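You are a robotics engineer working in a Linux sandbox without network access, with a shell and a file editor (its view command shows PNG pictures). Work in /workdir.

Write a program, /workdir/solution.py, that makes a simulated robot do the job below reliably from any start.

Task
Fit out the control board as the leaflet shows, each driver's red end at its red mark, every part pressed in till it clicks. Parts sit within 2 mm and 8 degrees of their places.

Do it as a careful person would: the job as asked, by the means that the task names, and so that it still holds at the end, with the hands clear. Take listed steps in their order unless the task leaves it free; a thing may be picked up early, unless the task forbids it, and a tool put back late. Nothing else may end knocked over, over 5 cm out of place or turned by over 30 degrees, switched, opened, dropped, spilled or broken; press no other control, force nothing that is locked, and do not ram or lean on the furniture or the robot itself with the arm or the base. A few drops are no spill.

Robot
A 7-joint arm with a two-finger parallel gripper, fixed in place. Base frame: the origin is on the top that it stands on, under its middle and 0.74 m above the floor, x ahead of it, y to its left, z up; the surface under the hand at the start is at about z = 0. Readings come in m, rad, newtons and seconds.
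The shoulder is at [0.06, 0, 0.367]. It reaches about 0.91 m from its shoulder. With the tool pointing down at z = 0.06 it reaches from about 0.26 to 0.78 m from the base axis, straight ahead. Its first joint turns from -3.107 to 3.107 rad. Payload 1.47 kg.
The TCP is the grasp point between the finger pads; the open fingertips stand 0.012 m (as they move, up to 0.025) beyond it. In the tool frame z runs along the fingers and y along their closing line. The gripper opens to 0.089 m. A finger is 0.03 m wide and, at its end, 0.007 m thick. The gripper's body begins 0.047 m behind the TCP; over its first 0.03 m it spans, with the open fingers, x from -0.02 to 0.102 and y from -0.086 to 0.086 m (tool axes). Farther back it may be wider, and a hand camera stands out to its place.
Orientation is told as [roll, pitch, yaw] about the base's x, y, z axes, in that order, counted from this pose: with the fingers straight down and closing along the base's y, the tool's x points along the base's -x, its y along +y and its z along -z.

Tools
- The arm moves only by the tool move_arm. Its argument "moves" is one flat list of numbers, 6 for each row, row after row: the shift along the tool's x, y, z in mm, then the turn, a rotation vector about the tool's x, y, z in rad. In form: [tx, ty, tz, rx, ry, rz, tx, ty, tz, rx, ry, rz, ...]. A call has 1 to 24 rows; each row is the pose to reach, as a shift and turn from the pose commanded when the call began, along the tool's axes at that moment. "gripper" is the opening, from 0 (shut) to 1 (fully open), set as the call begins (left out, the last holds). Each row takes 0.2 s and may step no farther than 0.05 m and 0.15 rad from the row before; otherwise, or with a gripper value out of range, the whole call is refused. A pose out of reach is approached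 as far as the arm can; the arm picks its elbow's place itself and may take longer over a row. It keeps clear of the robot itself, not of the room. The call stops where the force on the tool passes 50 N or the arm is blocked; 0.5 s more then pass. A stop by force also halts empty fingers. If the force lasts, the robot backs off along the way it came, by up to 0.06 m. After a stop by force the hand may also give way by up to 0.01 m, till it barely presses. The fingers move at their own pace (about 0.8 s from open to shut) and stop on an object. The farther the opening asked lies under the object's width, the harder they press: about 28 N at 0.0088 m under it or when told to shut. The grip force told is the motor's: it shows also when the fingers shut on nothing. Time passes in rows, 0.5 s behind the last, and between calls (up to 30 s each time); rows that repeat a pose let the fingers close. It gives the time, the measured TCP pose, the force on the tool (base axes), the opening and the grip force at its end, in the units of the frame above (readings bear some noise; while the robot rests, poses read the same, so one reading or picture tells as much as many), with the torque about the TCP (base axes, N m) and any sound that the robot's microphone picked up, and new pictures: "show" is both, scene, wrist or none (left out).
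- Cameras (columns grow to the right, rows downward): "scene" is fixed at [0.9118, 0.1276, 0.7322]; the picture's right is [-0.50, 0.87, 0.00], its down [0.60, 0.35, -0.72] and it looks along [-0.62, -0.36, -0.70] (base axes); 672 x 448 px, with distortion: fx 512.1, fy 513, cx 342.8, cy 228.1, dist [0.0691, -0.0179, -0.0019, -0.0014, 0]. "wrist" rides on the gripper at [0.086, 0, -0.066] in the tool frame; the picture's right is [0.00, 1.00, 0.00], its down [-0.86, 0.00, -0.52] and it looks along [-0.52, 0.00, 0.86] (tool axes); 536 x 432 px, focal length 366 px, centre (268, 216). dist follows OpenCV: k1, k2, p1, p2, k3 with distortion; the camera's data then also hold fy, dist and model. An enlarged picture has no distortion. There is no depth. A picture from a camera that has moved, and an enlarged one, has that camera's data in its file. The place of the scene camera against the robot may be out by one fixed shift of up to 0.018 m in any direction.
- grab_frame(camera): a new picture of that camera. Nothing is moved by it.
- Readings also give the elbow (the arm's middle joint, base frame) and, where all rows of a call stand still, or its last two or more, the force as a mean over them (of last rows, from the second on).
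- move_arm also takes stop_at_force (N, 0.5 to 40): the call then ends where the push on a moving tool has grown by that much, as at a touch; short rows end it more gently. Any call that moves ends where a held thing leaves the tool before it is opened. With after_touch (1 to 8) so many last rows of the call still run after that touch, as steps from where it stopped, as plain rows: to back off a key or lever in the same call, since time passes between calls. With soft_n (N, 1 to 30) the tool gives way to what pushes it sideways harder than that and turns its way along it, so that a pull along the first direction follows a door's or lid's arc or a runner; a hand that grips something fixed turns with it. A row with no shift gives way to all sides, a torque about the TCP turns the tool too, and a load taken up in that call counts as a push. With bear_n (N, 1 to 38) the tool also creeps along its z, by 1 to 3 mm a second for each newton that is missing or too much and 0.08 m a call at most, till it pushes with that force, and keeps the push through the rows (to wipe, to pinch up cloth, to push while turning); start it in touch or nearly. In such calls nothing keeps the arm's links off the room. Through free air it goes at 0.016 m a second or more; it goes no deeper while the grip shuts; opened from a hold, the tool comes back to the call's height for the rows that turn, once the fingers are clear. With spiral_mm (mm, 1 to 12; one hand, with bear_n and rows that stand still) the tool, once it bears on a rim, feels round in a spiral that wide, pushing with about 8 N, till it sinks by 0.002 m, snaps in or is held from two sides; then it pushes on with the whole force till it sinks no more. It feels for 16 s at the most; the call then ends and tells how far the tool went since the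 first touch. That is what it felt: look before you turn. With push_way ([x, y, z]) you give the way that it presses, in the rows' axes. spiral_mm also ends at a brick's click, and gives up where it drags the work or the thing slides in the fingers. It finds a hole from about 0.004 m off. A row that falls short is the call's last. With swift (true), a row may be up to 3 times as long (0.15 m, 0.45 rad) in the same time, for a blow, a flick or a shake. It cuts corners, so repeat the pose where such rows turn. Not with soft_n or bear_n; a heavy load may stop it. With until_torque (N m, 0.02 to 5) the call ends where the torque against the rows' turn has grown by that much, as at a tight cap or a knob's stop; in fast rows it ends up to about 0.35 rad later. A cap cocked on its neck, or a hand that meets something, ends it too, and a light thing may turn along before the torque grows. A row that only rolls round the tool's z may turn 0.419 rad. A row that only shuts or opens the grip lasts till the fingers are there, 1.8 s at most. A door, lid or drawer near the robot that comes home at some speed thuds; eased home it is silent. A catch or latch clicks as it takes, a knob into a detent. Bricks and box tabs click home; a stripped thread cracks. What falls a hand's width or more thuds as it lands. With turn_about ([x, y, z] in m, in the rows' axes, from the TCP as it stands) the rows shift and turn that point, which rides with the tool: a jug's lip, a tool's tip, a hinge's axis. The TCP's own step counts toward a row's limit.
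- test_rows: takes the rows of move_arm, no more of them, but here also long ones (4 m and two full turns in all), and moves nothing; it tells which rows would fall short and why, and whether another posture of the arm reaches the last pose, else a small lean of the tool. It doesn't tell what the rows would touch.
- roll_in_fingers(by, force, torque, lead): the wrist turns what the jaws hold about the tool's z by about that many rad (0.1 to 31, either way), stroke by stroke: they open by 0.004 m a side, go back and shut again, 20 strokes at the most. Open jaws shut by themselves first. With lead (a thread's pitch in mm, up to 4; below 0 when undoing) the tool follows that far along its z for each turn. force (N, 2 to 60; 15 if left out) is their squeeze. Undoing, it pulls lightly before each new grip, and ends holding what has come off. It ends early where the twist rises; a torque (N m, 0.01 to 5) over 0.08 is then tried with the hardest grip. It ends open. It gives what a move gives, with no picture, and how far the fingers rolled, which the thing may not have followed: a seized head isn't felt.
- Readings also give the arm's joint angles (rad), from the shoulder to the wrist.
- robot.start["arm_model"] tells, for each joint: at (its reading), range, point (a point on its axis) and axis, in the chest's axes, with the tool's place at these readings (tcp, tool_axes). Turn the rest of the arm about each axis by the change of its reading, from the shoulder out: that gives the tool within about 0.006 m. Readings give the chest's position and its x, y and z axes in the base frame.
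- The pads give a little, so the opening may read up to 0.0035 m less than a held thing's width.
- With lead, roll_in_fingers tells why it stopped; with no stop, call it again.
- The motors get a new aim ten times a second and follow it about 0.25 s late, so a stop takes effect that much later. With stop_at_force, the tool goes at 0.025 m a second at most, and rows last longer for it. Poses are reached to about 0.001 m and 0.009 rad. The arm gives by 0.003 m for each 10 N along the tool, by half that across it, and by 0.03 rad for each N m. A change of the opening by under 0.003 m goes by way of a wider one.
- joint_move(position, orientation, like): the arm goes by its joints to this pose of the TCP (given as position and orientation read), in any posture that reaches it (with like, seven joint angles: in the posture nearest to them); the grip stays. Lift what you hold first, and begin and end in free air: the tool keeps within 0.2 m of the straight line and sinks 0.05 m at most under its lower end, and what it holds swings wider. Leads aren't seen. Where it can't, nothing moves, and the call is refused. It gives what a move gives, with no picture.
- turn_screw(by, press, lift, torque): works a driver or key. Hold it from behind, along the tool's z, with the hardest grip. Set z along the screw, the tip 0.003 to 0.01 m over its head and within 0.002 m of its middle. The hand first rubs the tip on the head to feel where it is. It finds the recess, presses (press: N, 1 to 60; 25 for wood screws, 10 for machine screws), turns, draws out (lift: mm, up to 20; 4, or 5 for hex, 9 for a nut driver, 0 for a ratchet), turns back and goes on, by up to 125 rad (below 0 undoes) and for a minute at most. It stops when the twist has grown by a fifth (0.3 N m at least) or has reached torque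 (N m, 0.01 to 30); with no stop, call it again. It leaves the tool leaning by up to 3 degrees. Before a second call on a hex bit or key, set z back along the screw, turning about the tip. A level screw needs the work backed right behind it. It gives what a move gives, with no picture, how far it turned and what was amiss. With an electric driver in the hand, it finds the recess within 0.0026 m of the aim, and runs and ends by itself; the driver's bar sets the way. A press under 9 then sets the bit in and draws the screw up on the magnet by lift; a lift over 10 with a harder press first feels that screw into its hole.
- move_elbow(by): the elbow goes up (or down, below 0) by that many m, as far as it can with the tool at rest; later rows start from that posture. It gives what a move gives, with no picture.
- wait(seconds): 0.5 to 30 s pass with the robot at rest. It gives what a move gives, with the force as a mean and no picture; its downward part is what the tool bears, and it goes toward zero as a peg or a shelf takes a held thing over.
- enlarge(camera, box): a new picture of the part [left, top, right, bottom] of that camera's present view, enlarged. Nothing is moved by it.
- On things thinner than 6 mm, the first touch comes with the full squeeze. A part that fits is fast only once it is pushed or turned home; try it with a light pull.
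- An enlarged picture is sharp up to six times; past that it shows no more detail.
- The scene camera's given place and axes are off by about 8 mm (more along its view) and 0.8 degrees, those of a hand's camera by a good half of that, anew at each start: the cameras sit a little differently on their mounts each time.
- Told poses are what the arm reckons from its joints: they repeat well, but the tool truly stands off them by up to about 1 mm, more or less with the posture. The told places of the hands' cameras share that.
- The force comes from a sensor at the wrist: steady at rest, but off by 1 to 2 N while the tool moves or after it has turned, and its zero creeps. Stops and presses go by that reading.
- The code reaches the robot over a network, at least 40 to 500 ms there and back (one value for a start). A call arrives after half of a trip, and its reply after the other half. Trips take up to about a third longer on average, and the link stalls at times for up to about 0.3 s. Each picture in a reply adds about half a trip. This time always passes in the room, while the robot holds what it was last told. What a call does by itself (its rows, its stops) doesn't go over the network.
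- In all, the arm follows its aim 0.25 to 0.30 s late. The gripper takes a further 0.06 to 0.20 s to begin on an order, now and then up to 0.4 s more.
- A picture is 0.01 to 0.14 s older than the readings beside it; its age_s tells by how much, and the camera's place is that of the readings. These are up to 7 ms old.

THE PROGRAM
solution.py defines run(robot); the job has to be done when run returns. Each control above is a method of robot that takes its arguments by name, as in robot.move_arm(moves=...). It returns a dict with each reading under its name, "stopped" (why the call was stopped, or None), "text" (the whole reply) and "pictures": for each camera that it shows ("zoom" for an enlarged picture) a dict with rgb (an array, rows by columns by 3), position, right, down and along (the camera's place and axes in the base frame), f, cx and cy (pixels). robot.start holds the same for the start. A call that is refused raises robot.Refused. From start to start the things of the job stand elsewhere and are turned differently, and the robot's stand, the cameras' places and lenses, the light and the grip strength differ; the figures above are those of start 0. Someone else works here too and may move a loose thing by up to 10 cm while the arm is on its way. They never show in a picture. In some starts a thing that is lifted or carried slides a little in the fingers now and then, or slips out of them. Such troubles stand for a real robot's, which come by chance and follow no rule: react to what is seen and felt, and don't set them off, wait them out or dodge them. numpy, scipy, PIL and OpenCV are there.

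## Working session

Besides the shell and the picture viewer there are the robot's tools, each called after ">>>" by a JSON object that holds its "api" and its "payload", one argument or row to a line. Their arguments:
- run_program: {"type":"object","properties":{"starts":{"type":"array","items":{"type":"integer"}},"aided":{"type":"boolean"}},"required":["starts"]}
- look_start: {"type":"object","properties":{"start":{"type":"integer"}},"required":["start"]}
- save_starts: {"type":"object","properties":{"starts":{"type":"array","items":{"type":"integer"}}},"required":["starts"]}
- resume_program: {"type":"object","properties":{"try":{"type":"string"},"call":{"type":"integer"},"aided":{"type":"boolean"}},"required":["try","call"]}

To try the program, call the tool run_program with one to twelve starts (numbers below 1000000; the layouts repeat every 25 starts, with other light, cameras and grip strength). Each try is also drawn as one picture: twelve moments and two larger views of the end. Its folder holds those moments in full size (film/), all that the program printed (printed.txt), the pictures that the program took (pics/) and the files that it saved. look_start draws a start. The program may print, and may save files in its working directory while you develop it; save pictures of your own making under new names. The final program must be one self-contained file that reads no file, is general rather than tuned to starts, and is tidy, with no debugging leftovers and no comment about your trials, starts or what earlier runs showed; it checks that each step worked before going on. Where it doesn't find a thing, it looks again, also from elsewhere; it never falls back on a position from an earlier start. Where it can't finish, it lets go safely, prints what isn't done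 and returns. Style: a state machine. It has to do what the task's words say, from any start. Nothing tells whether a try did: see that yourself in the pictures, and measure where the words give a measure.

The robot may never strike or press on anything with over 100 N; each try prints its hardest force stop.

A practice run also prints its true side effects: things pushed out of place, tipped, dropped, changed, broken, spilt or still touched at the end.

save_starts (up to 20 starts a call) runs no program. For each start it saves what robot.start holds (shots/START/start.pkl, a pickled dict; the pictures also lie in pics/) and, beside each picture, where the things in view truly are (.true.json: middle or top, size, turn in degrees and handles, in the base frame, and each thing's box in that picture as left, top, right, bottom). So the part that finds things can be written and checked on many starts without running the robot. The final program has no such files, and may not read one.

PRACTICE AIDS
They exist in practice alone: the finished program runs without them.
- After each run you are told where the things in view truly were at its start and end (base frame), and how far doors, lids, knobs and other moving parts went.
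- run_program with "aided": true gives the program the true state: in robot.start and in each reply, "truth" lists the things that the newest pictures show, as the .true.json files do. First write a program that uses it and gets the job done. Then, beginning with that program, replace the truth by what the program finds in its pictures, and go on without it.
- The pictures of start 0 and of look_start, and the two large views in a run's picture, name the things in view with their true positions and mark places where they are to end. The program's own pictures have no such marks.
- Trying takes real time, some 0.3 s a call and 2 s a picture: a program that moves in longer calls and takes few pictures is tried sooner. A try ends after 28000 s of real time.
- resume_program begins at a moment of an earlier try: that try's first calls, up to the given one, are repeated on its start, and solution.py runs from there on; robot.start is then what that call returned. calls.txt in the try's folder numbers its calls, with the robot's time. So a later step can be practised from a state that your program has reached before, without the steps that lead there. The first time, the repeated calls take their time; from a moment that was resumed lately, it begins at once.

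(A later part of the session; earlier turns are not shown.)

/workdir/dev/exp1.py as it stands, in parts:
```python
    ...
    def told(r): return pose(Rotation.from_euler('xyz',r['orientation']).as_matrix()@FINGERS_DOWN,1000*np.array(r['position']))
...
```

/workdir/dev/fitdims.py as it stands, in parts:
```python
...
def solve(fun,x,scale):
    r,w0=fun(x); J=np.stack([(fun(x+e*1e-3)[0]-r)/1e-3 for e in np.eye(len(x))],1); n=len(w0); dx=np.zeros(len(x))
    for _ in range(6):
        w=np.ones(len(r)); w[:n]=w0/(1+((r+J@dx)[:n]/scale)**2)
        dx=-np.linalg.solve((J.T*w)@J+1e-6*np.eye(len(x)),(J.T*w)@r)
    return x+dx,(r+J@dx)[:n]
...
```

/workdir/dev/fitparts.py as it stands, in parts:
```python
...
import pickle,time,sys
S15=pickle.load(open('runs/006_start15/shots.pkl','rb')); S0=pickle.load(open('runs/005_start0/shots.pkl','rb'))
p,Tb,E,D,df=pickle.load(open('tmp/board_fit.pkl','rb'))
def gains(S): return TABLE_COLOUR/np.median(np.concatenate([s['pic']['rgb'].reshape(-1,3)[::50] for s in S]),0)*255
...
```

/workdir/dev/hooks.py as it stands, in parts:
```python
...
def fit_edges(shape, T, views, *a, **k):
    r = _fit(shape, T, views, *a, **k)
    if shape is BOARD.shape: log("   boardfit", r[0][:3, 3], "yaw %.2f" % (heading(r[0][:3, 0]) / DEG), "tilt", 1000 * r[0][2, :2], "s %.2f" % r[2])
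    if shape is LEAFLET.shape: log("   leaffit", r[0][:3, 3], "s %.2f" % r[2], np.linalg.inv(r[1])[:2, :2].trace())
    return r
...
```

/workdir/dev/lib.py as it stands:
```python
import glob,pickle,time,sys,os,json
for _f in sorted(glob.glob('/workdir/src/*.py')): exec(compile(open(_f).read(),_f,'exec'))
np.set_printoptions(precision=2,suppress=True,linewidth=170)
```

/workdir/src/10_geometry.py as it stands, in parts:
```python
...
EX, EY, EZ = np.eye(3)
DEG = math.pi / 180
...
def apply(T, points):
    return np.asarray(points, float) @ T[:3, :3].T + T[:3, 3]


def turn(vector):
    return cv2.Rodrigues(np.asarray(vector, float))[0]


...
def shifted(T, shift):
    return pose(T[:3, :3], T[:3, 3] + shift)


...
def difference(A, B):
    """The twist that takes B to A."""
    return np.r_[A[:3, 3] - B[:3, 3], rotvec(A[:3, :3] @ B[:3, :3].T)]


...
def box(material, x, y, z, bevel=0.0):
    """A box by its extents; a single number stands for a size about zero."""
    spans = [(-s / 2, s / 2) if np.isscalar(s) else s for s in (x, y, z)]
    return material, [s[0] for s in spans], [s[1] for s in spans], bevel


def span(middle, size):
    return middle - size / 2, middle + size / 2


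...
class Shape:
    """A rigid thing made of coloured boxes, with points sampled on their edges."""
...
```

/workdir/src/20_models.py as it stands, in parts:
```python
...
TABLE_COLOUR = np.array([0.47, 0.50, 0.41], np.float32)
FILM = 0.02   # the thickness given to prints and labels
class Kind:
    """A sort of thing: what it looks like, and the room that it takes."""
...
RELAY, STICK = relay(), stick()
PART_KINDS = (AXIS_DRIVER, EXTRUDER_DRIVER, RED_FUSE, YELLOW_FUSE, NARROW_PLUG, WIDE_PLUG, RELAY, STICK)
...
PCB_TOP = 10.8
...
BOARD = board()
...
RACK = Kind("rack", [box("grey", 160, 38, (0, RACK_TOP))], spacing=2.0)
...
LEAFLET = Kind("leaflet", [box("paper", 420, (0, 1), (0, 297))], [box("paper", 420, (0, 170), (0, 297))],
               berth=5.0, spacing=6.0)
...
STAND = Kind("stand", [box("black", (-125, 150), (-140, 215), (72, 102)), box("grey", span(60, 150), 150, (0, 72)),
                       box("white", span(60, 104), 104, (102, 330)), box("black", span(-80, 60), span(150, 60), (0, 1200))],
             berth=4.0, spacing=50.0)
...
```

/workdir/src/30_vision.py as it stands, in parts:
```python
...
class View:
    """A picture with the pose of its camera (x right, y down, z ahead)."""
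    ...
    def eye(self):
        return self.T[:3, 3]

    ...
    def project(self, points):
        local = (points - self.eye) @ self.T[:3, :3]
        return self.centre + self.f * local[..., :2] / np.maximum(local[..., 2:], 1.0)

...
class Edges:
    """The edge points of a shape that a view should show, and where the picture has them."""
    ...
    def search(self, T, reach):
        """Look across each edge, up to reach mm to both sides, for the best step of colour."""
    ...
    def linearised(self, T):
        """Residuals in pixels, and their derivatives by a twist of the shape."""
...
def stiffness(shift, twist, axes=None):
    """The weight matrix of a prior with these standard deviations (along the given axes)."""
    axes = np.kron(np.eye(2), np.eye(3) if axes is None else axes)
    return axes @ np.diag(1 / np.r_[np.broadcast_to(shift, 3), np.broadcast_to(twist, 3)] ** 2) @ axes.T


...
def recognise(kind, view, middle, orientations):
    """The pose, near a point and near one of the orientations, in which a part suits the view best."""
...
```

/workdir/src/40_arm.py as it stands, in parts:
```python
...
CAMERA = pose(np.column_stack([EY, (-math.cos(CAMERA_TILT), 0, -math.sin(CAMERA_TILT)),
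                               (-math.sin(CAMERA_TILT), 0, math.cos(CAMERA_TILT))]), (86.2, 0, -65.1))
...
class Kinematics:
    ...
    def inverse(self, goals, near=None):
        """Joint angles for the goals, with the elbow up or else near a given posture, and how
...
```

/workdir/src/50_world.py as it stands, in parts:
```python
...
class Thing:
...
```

View /workdir/tmp/a.png

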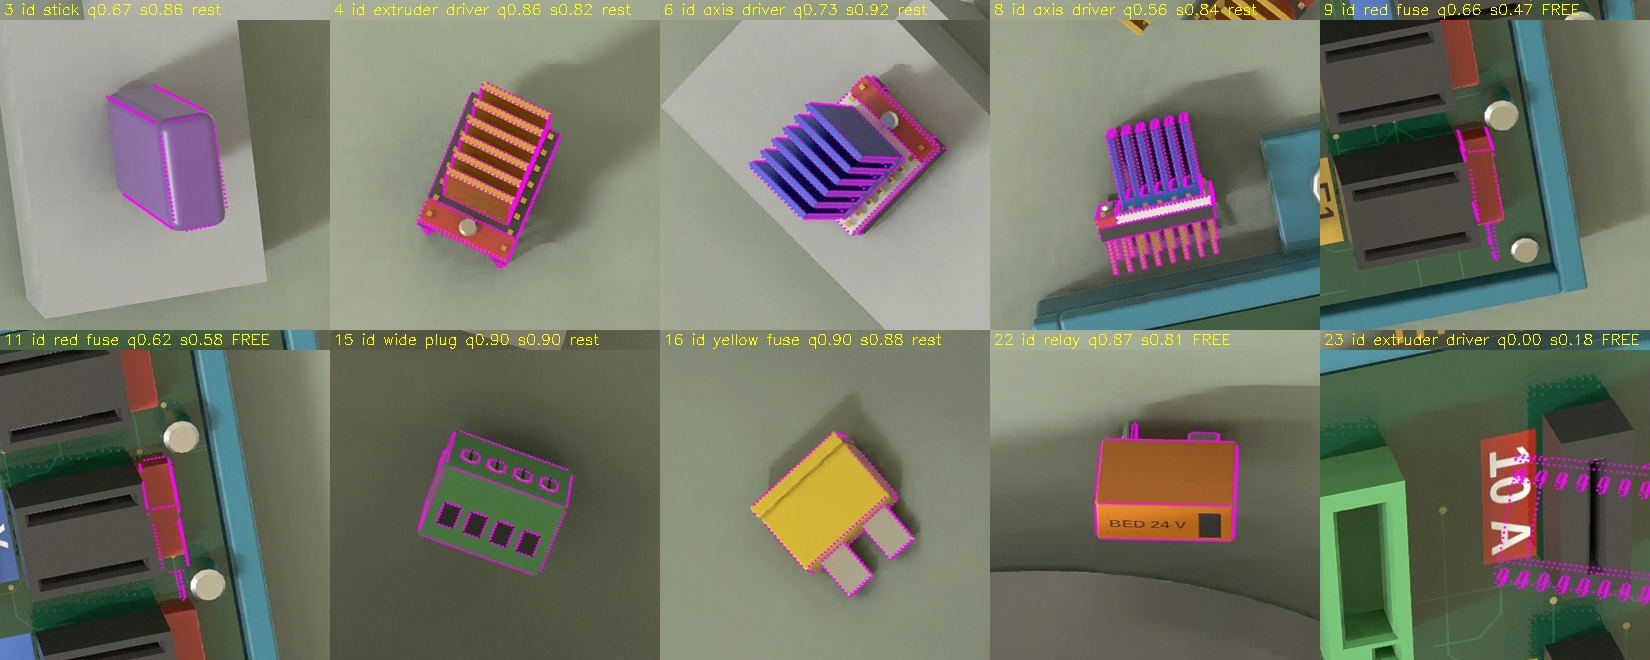

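```bash
cd /workdir; cat >> dev/lib.py <<'E'
KINDS={k.name:k for k in PART_KINDS+(BOARD,RACK,LEAFLET,STAND)}
def rundir(r): return glob.glob('/workdir/runs/%03d*'%int(r))[0]
def load(run,n):
    d=pickle.load(open(f'{rundir(run)}/dbg/{n:03d}.pkl','rb')); T=d['T']
    v=View(dict(rgb=cv2.imdecode(d['rgb'],1),right=T[:3,0],down=T[:3,1],along=T[:3,2],position=T[:3,3]/1000,f=d['f'],cx=d['centre'][0]+.5,cy=d['centre'][1]+.5),None,d['gains'])
    v.told=d['told']; v.tool=v.told@inverse(CAMERA)
    v.hiding=[Thing(Kind(nm,b,spacing=100.) if b else KINDS[nm],T) for nm,T,b in d['hiding']]
    return v,d
def draw(view,items,k=1,C=0,text=''):
    im=np.ascontiguousarray((255*np.clip(view.rgb*(view.gains/255),0,1)**.75).astype('u1'))
    if k!=1: im=cv2.resize(im,None,fx=k,fy=k,interpolation=cv2.INTER_CUBIC)
    for shape,T in items:
        e=Edges(shape,T,view,5000)
        for p in (view.project(apply(T,e.points))+.5)*k-.5: cv2.circle(im,tuple(int(round(v*16)) for v in p),10,(255,0,255),-1,cv2.LINE_AA,4)
    out=np.zeros((432*k,536*k,3),'u1'); im=im[:432*k,:536*k]; out[:im.shape[0],:im.shape[1]]=im
    if C: out=out[(216-C//2)*k:(216+C//2)*k,(268-C//2)*k:(268+C//2)*k].copy()
    cv2.putText(out,text,(3,14),0,0.5,(255,255,0),1); return out
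def sheet(ims,cols,name='tmp/a.png',sc=1):
    ims=list(ims)
    while len(ims)%cols: ims.append(0*ims[0])
    im=np.vstack([np.hstack(ims[i:i+cols]) for i in range(0,len(ims),cols)])[:,:,::-1]
    cv2.imwrite(name,im if sc==1 else cv2.resize(im,None,fx=sc,fy=sc,interpolation=cv2.INTER_AREA))
def fitdims(build,P0,views,Ts,reaches=(1,.7,.5,.35,.25,.25),sig=1.0,zsig=1.5,spacing=0.7,priors=None):
    """fit named dims of a boxes() builder to views, each with own pose"""
    keys=list(P0); p0=np.array([P0[k] for k in keys],float); p=p0.copy(); Ts=list(Ts); T0=list(Ts); n=len(p)
    mk=lambda p:build(type('o',(),dict(zip(keys,p))))
    for reach in reaches:
        sh=Shape(mk(p),spacing); H=np.eye(n)/sig**2; g=(p-p0)/sig**2; keep=[]
        dlo=[];dhi=[];db=[]
        for i in range(n):
            q=p.copy(); q[i]+=1e-3; B=mk(q); dlo.append((np.array([b[1] for b in B])-sh.lo)/1e-3); dhi.append((np.array([b[2] for b in B])-sh.hi)/1e-3); db.append((np.array([b[3] for b in B])-sh.bevel)/1e-3)
        dlo,dhi,db=map(np.array,(dlo,dhi,db))
        for k,v in enumerate(views):
            pr=stiffness((2,2,zsig),0.05,v.T[:3,:3]) if priors is None else priors[k]
            Ts[k]=T=fit_edges(sh,Ts[k],[v],pr,(reach,),T0[k],2000)[0]
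            e=Edges(sh,T,v,2000)
            if len(e.index)<6: continue
            e.search(T,reach); r,J=e.linearised(T); b=sh.edge_box[e.index]; s=sh.share[e.index]
            dP=dlo[:,b]*(1-s)+dhi[:,b]*s+e.rounding*db[:,b,None]
            Jd=np.einsum('pnk,nk->np',dP,J[:,:3]@T[:3,:3]); w=0.1*e.weight/(max(e.reach/4,.5)**2+r**2)
            A=(J.T*w)@J+pr; Bm=(J.T*w)@Jd; gp=(J.T*w)@r+pr@difference(T,T0[k])
            H+=(Jd.T*w)@Jd-Bm.T@np.linalg.solve(A,Bm); g+=(Jd.T*w)@r-Bm.T@np.linalg.solve(A,gp)
        p=p-np.linalg.solve(H,g)
    print({k:(round(float(a),2),round(float(s),2)) for k,a,s in zip(keys,p,np.sqrt(np.diag(np.linalg.inv(H))))})
    return Shape(mk(p),spacing),Ts
E
cat > tmp/t.py <<'E'
exec(open('dev/lib.py').read())
V=[load(9,n) for n in (9,10,11,12,13)]
B=pickle.load(open(rundir(9)+'/world.pkl','rb'))['board']
def build(p):
    b=[x for x in BOARD.shape.boxes if not (x[0]=='red' and x[1][1]>30)]
    return b+[box('red',span(x,p.w),(p.v0,p.v1),(PCB_TOP,PCB_TOP+p.h)) for x in range(-58,59,29)]+[box('metal',span(x,p.cw),span(p.cv,p.cw),(PCB_TOP,PCB_TOP+p.ch)) for x in ()]
vs=[v for v,d in V]
for v in vs: v.hiding=[]
sh,Ts=fitdims(build,dict(w=17,v0=39,v1=43,h=8.0),vs,[B]*5,reaches=(2,1.5,1,.7,.5,.35))
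ims=[draw(vs[k],[(sh,Ts[k])]) for k in (0,4)]
S15=pickle.load(open('runs/006_start15/shots.pkl','rb')); E=pickle.load(open('tmp/board_fit.pkl','rb'))[2]
g=TABLE_COLOUR/np.median(np.concatenate([s['pic']['rgb'].reshape(-1,3)[::50] for s in S15[49:]]),0)*255
vs=[View(s['pic'],E,g) for s in S15[49:53]]
Ts=[]
for v in vs:
    m=recognise(RELAY,v,np.array([565,-143,14.5]),[turn(EZ*y)@T[:3,:3] for T,_ in RELAY.rests if abs(T[2,0])>.99 for y in np.arange(24)*15*DEG]); Ts.append(m.T); print(m.quality,m.T[:3,3],m.T[2,:3])
Ts=[Ts[1]]*4
v,d=load(9,22); vs.append(v); Ts.append(shifted(d['pose'],-2.2*(d['pose'][:3,3]-v.eye)/(d['pose'][2,3]-v.eye[2])))
def relay(p): return [box('orange',p.L,p.W,(0,p.H),p.b),box('metal',span(p.x1,.8),p.w,(-p.l,0)),box('metal',span(p.x2,p.w),.8,(-p.l,0)),box('black',span(p.px,p.pw),p.pd,(p.H,p.H+FILM))]
sh,Ts=fitdims(relay,dict(L=29,W=13,H=16,b=.6,x1=-8.5,x2=7,w=6.3,l=6.8,px=9.3,pw=4.6,pd=8.5),vs,Ts,reaches=(1.5,1,.7,.5,.35,.3,.3),zsig=0.7)
ims+=[draw(vs[k],[(sh,Ts[k])]) for k in (1,2,3,4)]; sheet(ims,3)
E
python3 tmp/t.py
```

```text
{'w': (18.04, 0.08), 'v0': (38.95, 0.03), 'v1': (44.06, 0.04), 'h': (8.0, 0.22)}
0.9281031462257983 [ 562.74 -145.36   13.21] [ 1.   -0.02  0.  ]
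0.7604090155943513 [ 572.89 -133.35   14.48] [ 1.   -0.01 -0.02]
0.825180268904351 [ 560.53 -143.92   16.29] [ 1.    0.06 -0.  ]
0.717224593948444 [ 572.86 -132.58   14.08] [-1.    0.02  0.  ]
{'L': (29.07, 0.1), 'W': (12.88, 0.07), 'H': (16.84, 0.06), 'b': (0.42, 0.13), 'x1': (-8.81, 0.31), 'x2': (6.88, 0.26), 'w': (6.71, 0.41), 'l': (6.35, 0.25), 'px': (9.52, 0.08), 'pw': (4.68, 0.13), 'pd': (7.91, 0.46)}
```

View /workdir/tmp/a.png

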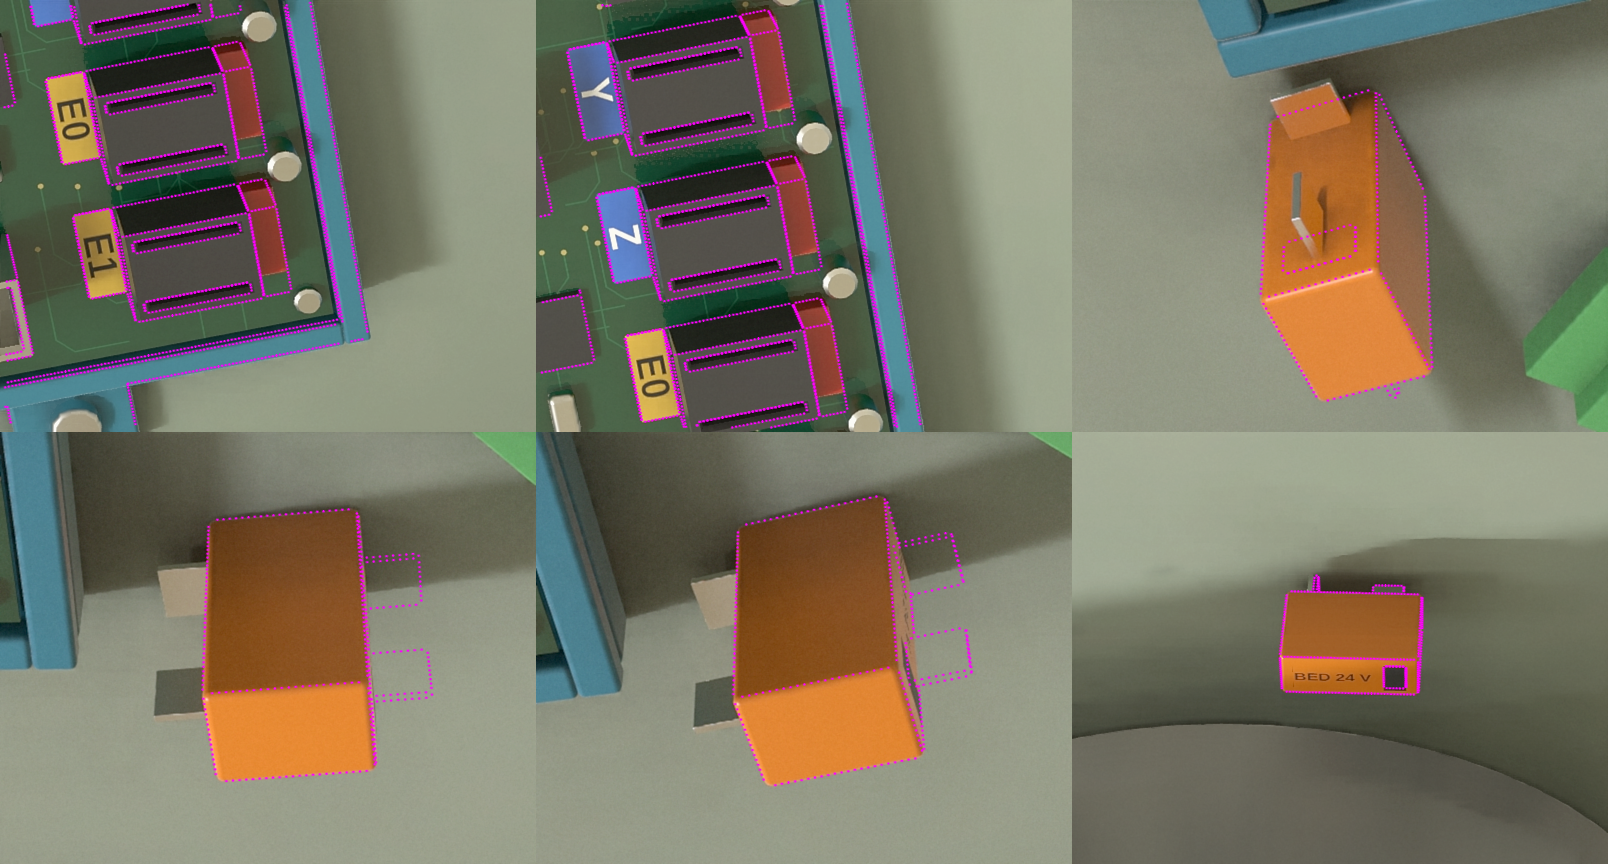

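```bash
cd /workdir && ls -la . src dev runs && wc -l src/*.py
```

```text
.:
total 120
drwxr-xr-x 10 agent agent  4096 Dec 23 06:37 .
drwxr-xr-x 22 root  root   4096 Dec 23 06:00 ..
drwxr-xr-x  2 agent agent  4096 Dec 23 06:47 __pycache__
-rwxr-xr-x  1 agent agent   142 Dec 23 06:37 build.sh
drwxr-xr-x  3 agent agent  4096 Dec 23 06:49 dev
drwxr-xr-x  2 agent agent  4096 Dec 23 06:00 pics
drwxr-xr-x  9 agent agent  4096 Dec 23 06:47 runs
drwxr-xr-x 32 agent agent  4096 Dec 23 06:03 shots
-rw-r--r--  1 agent agent 73237 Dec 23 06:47 solution.py
drwxr-xr-x  2 agent agent  4096 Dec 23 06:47 src
drwxr-xr-x  3 agent agent  4096 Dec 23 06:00 start0
drwxr-xr-x  2 agent agent  4096 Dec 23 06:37 tmp

dev:
total 76
drwxr-xr-x  3 agent agent 4096 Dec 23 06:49 .
drwxr-xr-x 10 agent agent 4096 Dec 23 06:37 ..
-rw-r--r--  1 agent agent 1226 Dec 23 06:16 ba.py
-rw-r--r--  1 agent agent 2390 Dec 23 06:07 base.py
-rw-r--r--  1 agent agent 1001 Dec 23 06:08 bf.py
-rw-r--r--  1 agent agent 3393 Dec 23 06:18 core0.py
-rw-r--r--  1 agent agent 2075 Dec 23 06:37 exp1.py
-rw-r--r--  1 agent agent  614 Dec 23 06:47 exp2.py
-rw-r--r--  1 agent agent 4219 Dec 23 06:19 fitboard.py
-rw-r--r--  1 agent agent 5039 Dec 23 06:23 fitdims.py
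-rw-r--r--  1 agent agent 2705 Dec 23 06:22 fitparts.py
-rw-r--r--  1 agent agent 4639 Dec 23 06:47 hooks.py
-rw-r--r--  1 agent agent 3327 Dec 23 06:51 lib.py
-rw-r--r--  1 agent agent  803 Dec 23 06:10 m.py
-rw-r--r--  1 agent agent 1029 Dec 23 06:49 mo.py
drwxr-xr-x  2 agent agent 4096 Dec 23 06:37 src_ctx1

runs:
total 36
drwxr-xr-x  9 agent agent 4096 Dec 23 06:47 .
drwxr-xr-x 10 agent agent 4096 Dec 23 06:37 ..
drwxr-xr-x  3 agent agent 4096 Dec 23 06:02 002_start1
drwxr-xr-x  4 agent agent 4096 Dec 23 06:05 004_start0
drwxr-xr-x  4 agent agent 4096 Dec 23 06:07 005_start0
drwxr-xr-x  4 agent agent 4096 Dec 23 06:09 006_start15
drwxr-xr-x  4 agent agent 4096 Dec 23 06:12 007_start0
drwxr-xr-x  4 agent agent 4096 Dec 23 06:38 008_start15
drwxr-xr-x  5 agent agent 4096 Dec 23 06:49 009_start0

src:
total 84
drwxr-xr-x  2 agent agent  4096 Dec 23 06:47 .
drwxr-xr-x 10 agent agent  4096 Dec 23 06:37 ..
-rw-r--r--  1 agent agent  7595 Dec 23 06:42 10_geometry.py
-rw-r--r--  1 agent agent 11372 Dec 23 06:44 20_models.py
-rw-r--r--  1 agent agent 16573 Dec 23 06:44 30_vision.py
-rw-r--r--  1 agent agent  8125 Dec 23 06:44 40_arm.py
-rw-r--r--  1 agent agent  5355 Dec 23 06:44 50_world.py
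-rw-r--r--  1 agent agent 18964 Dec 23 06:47 60_sight.py
  188 src/10_geometry.py
  224 src/20_models.py
  312 src/30_vision.py
  157 src/40_arm.py
  107 src/50_world.py
  319 src/60_sight.py
 1307 total
```

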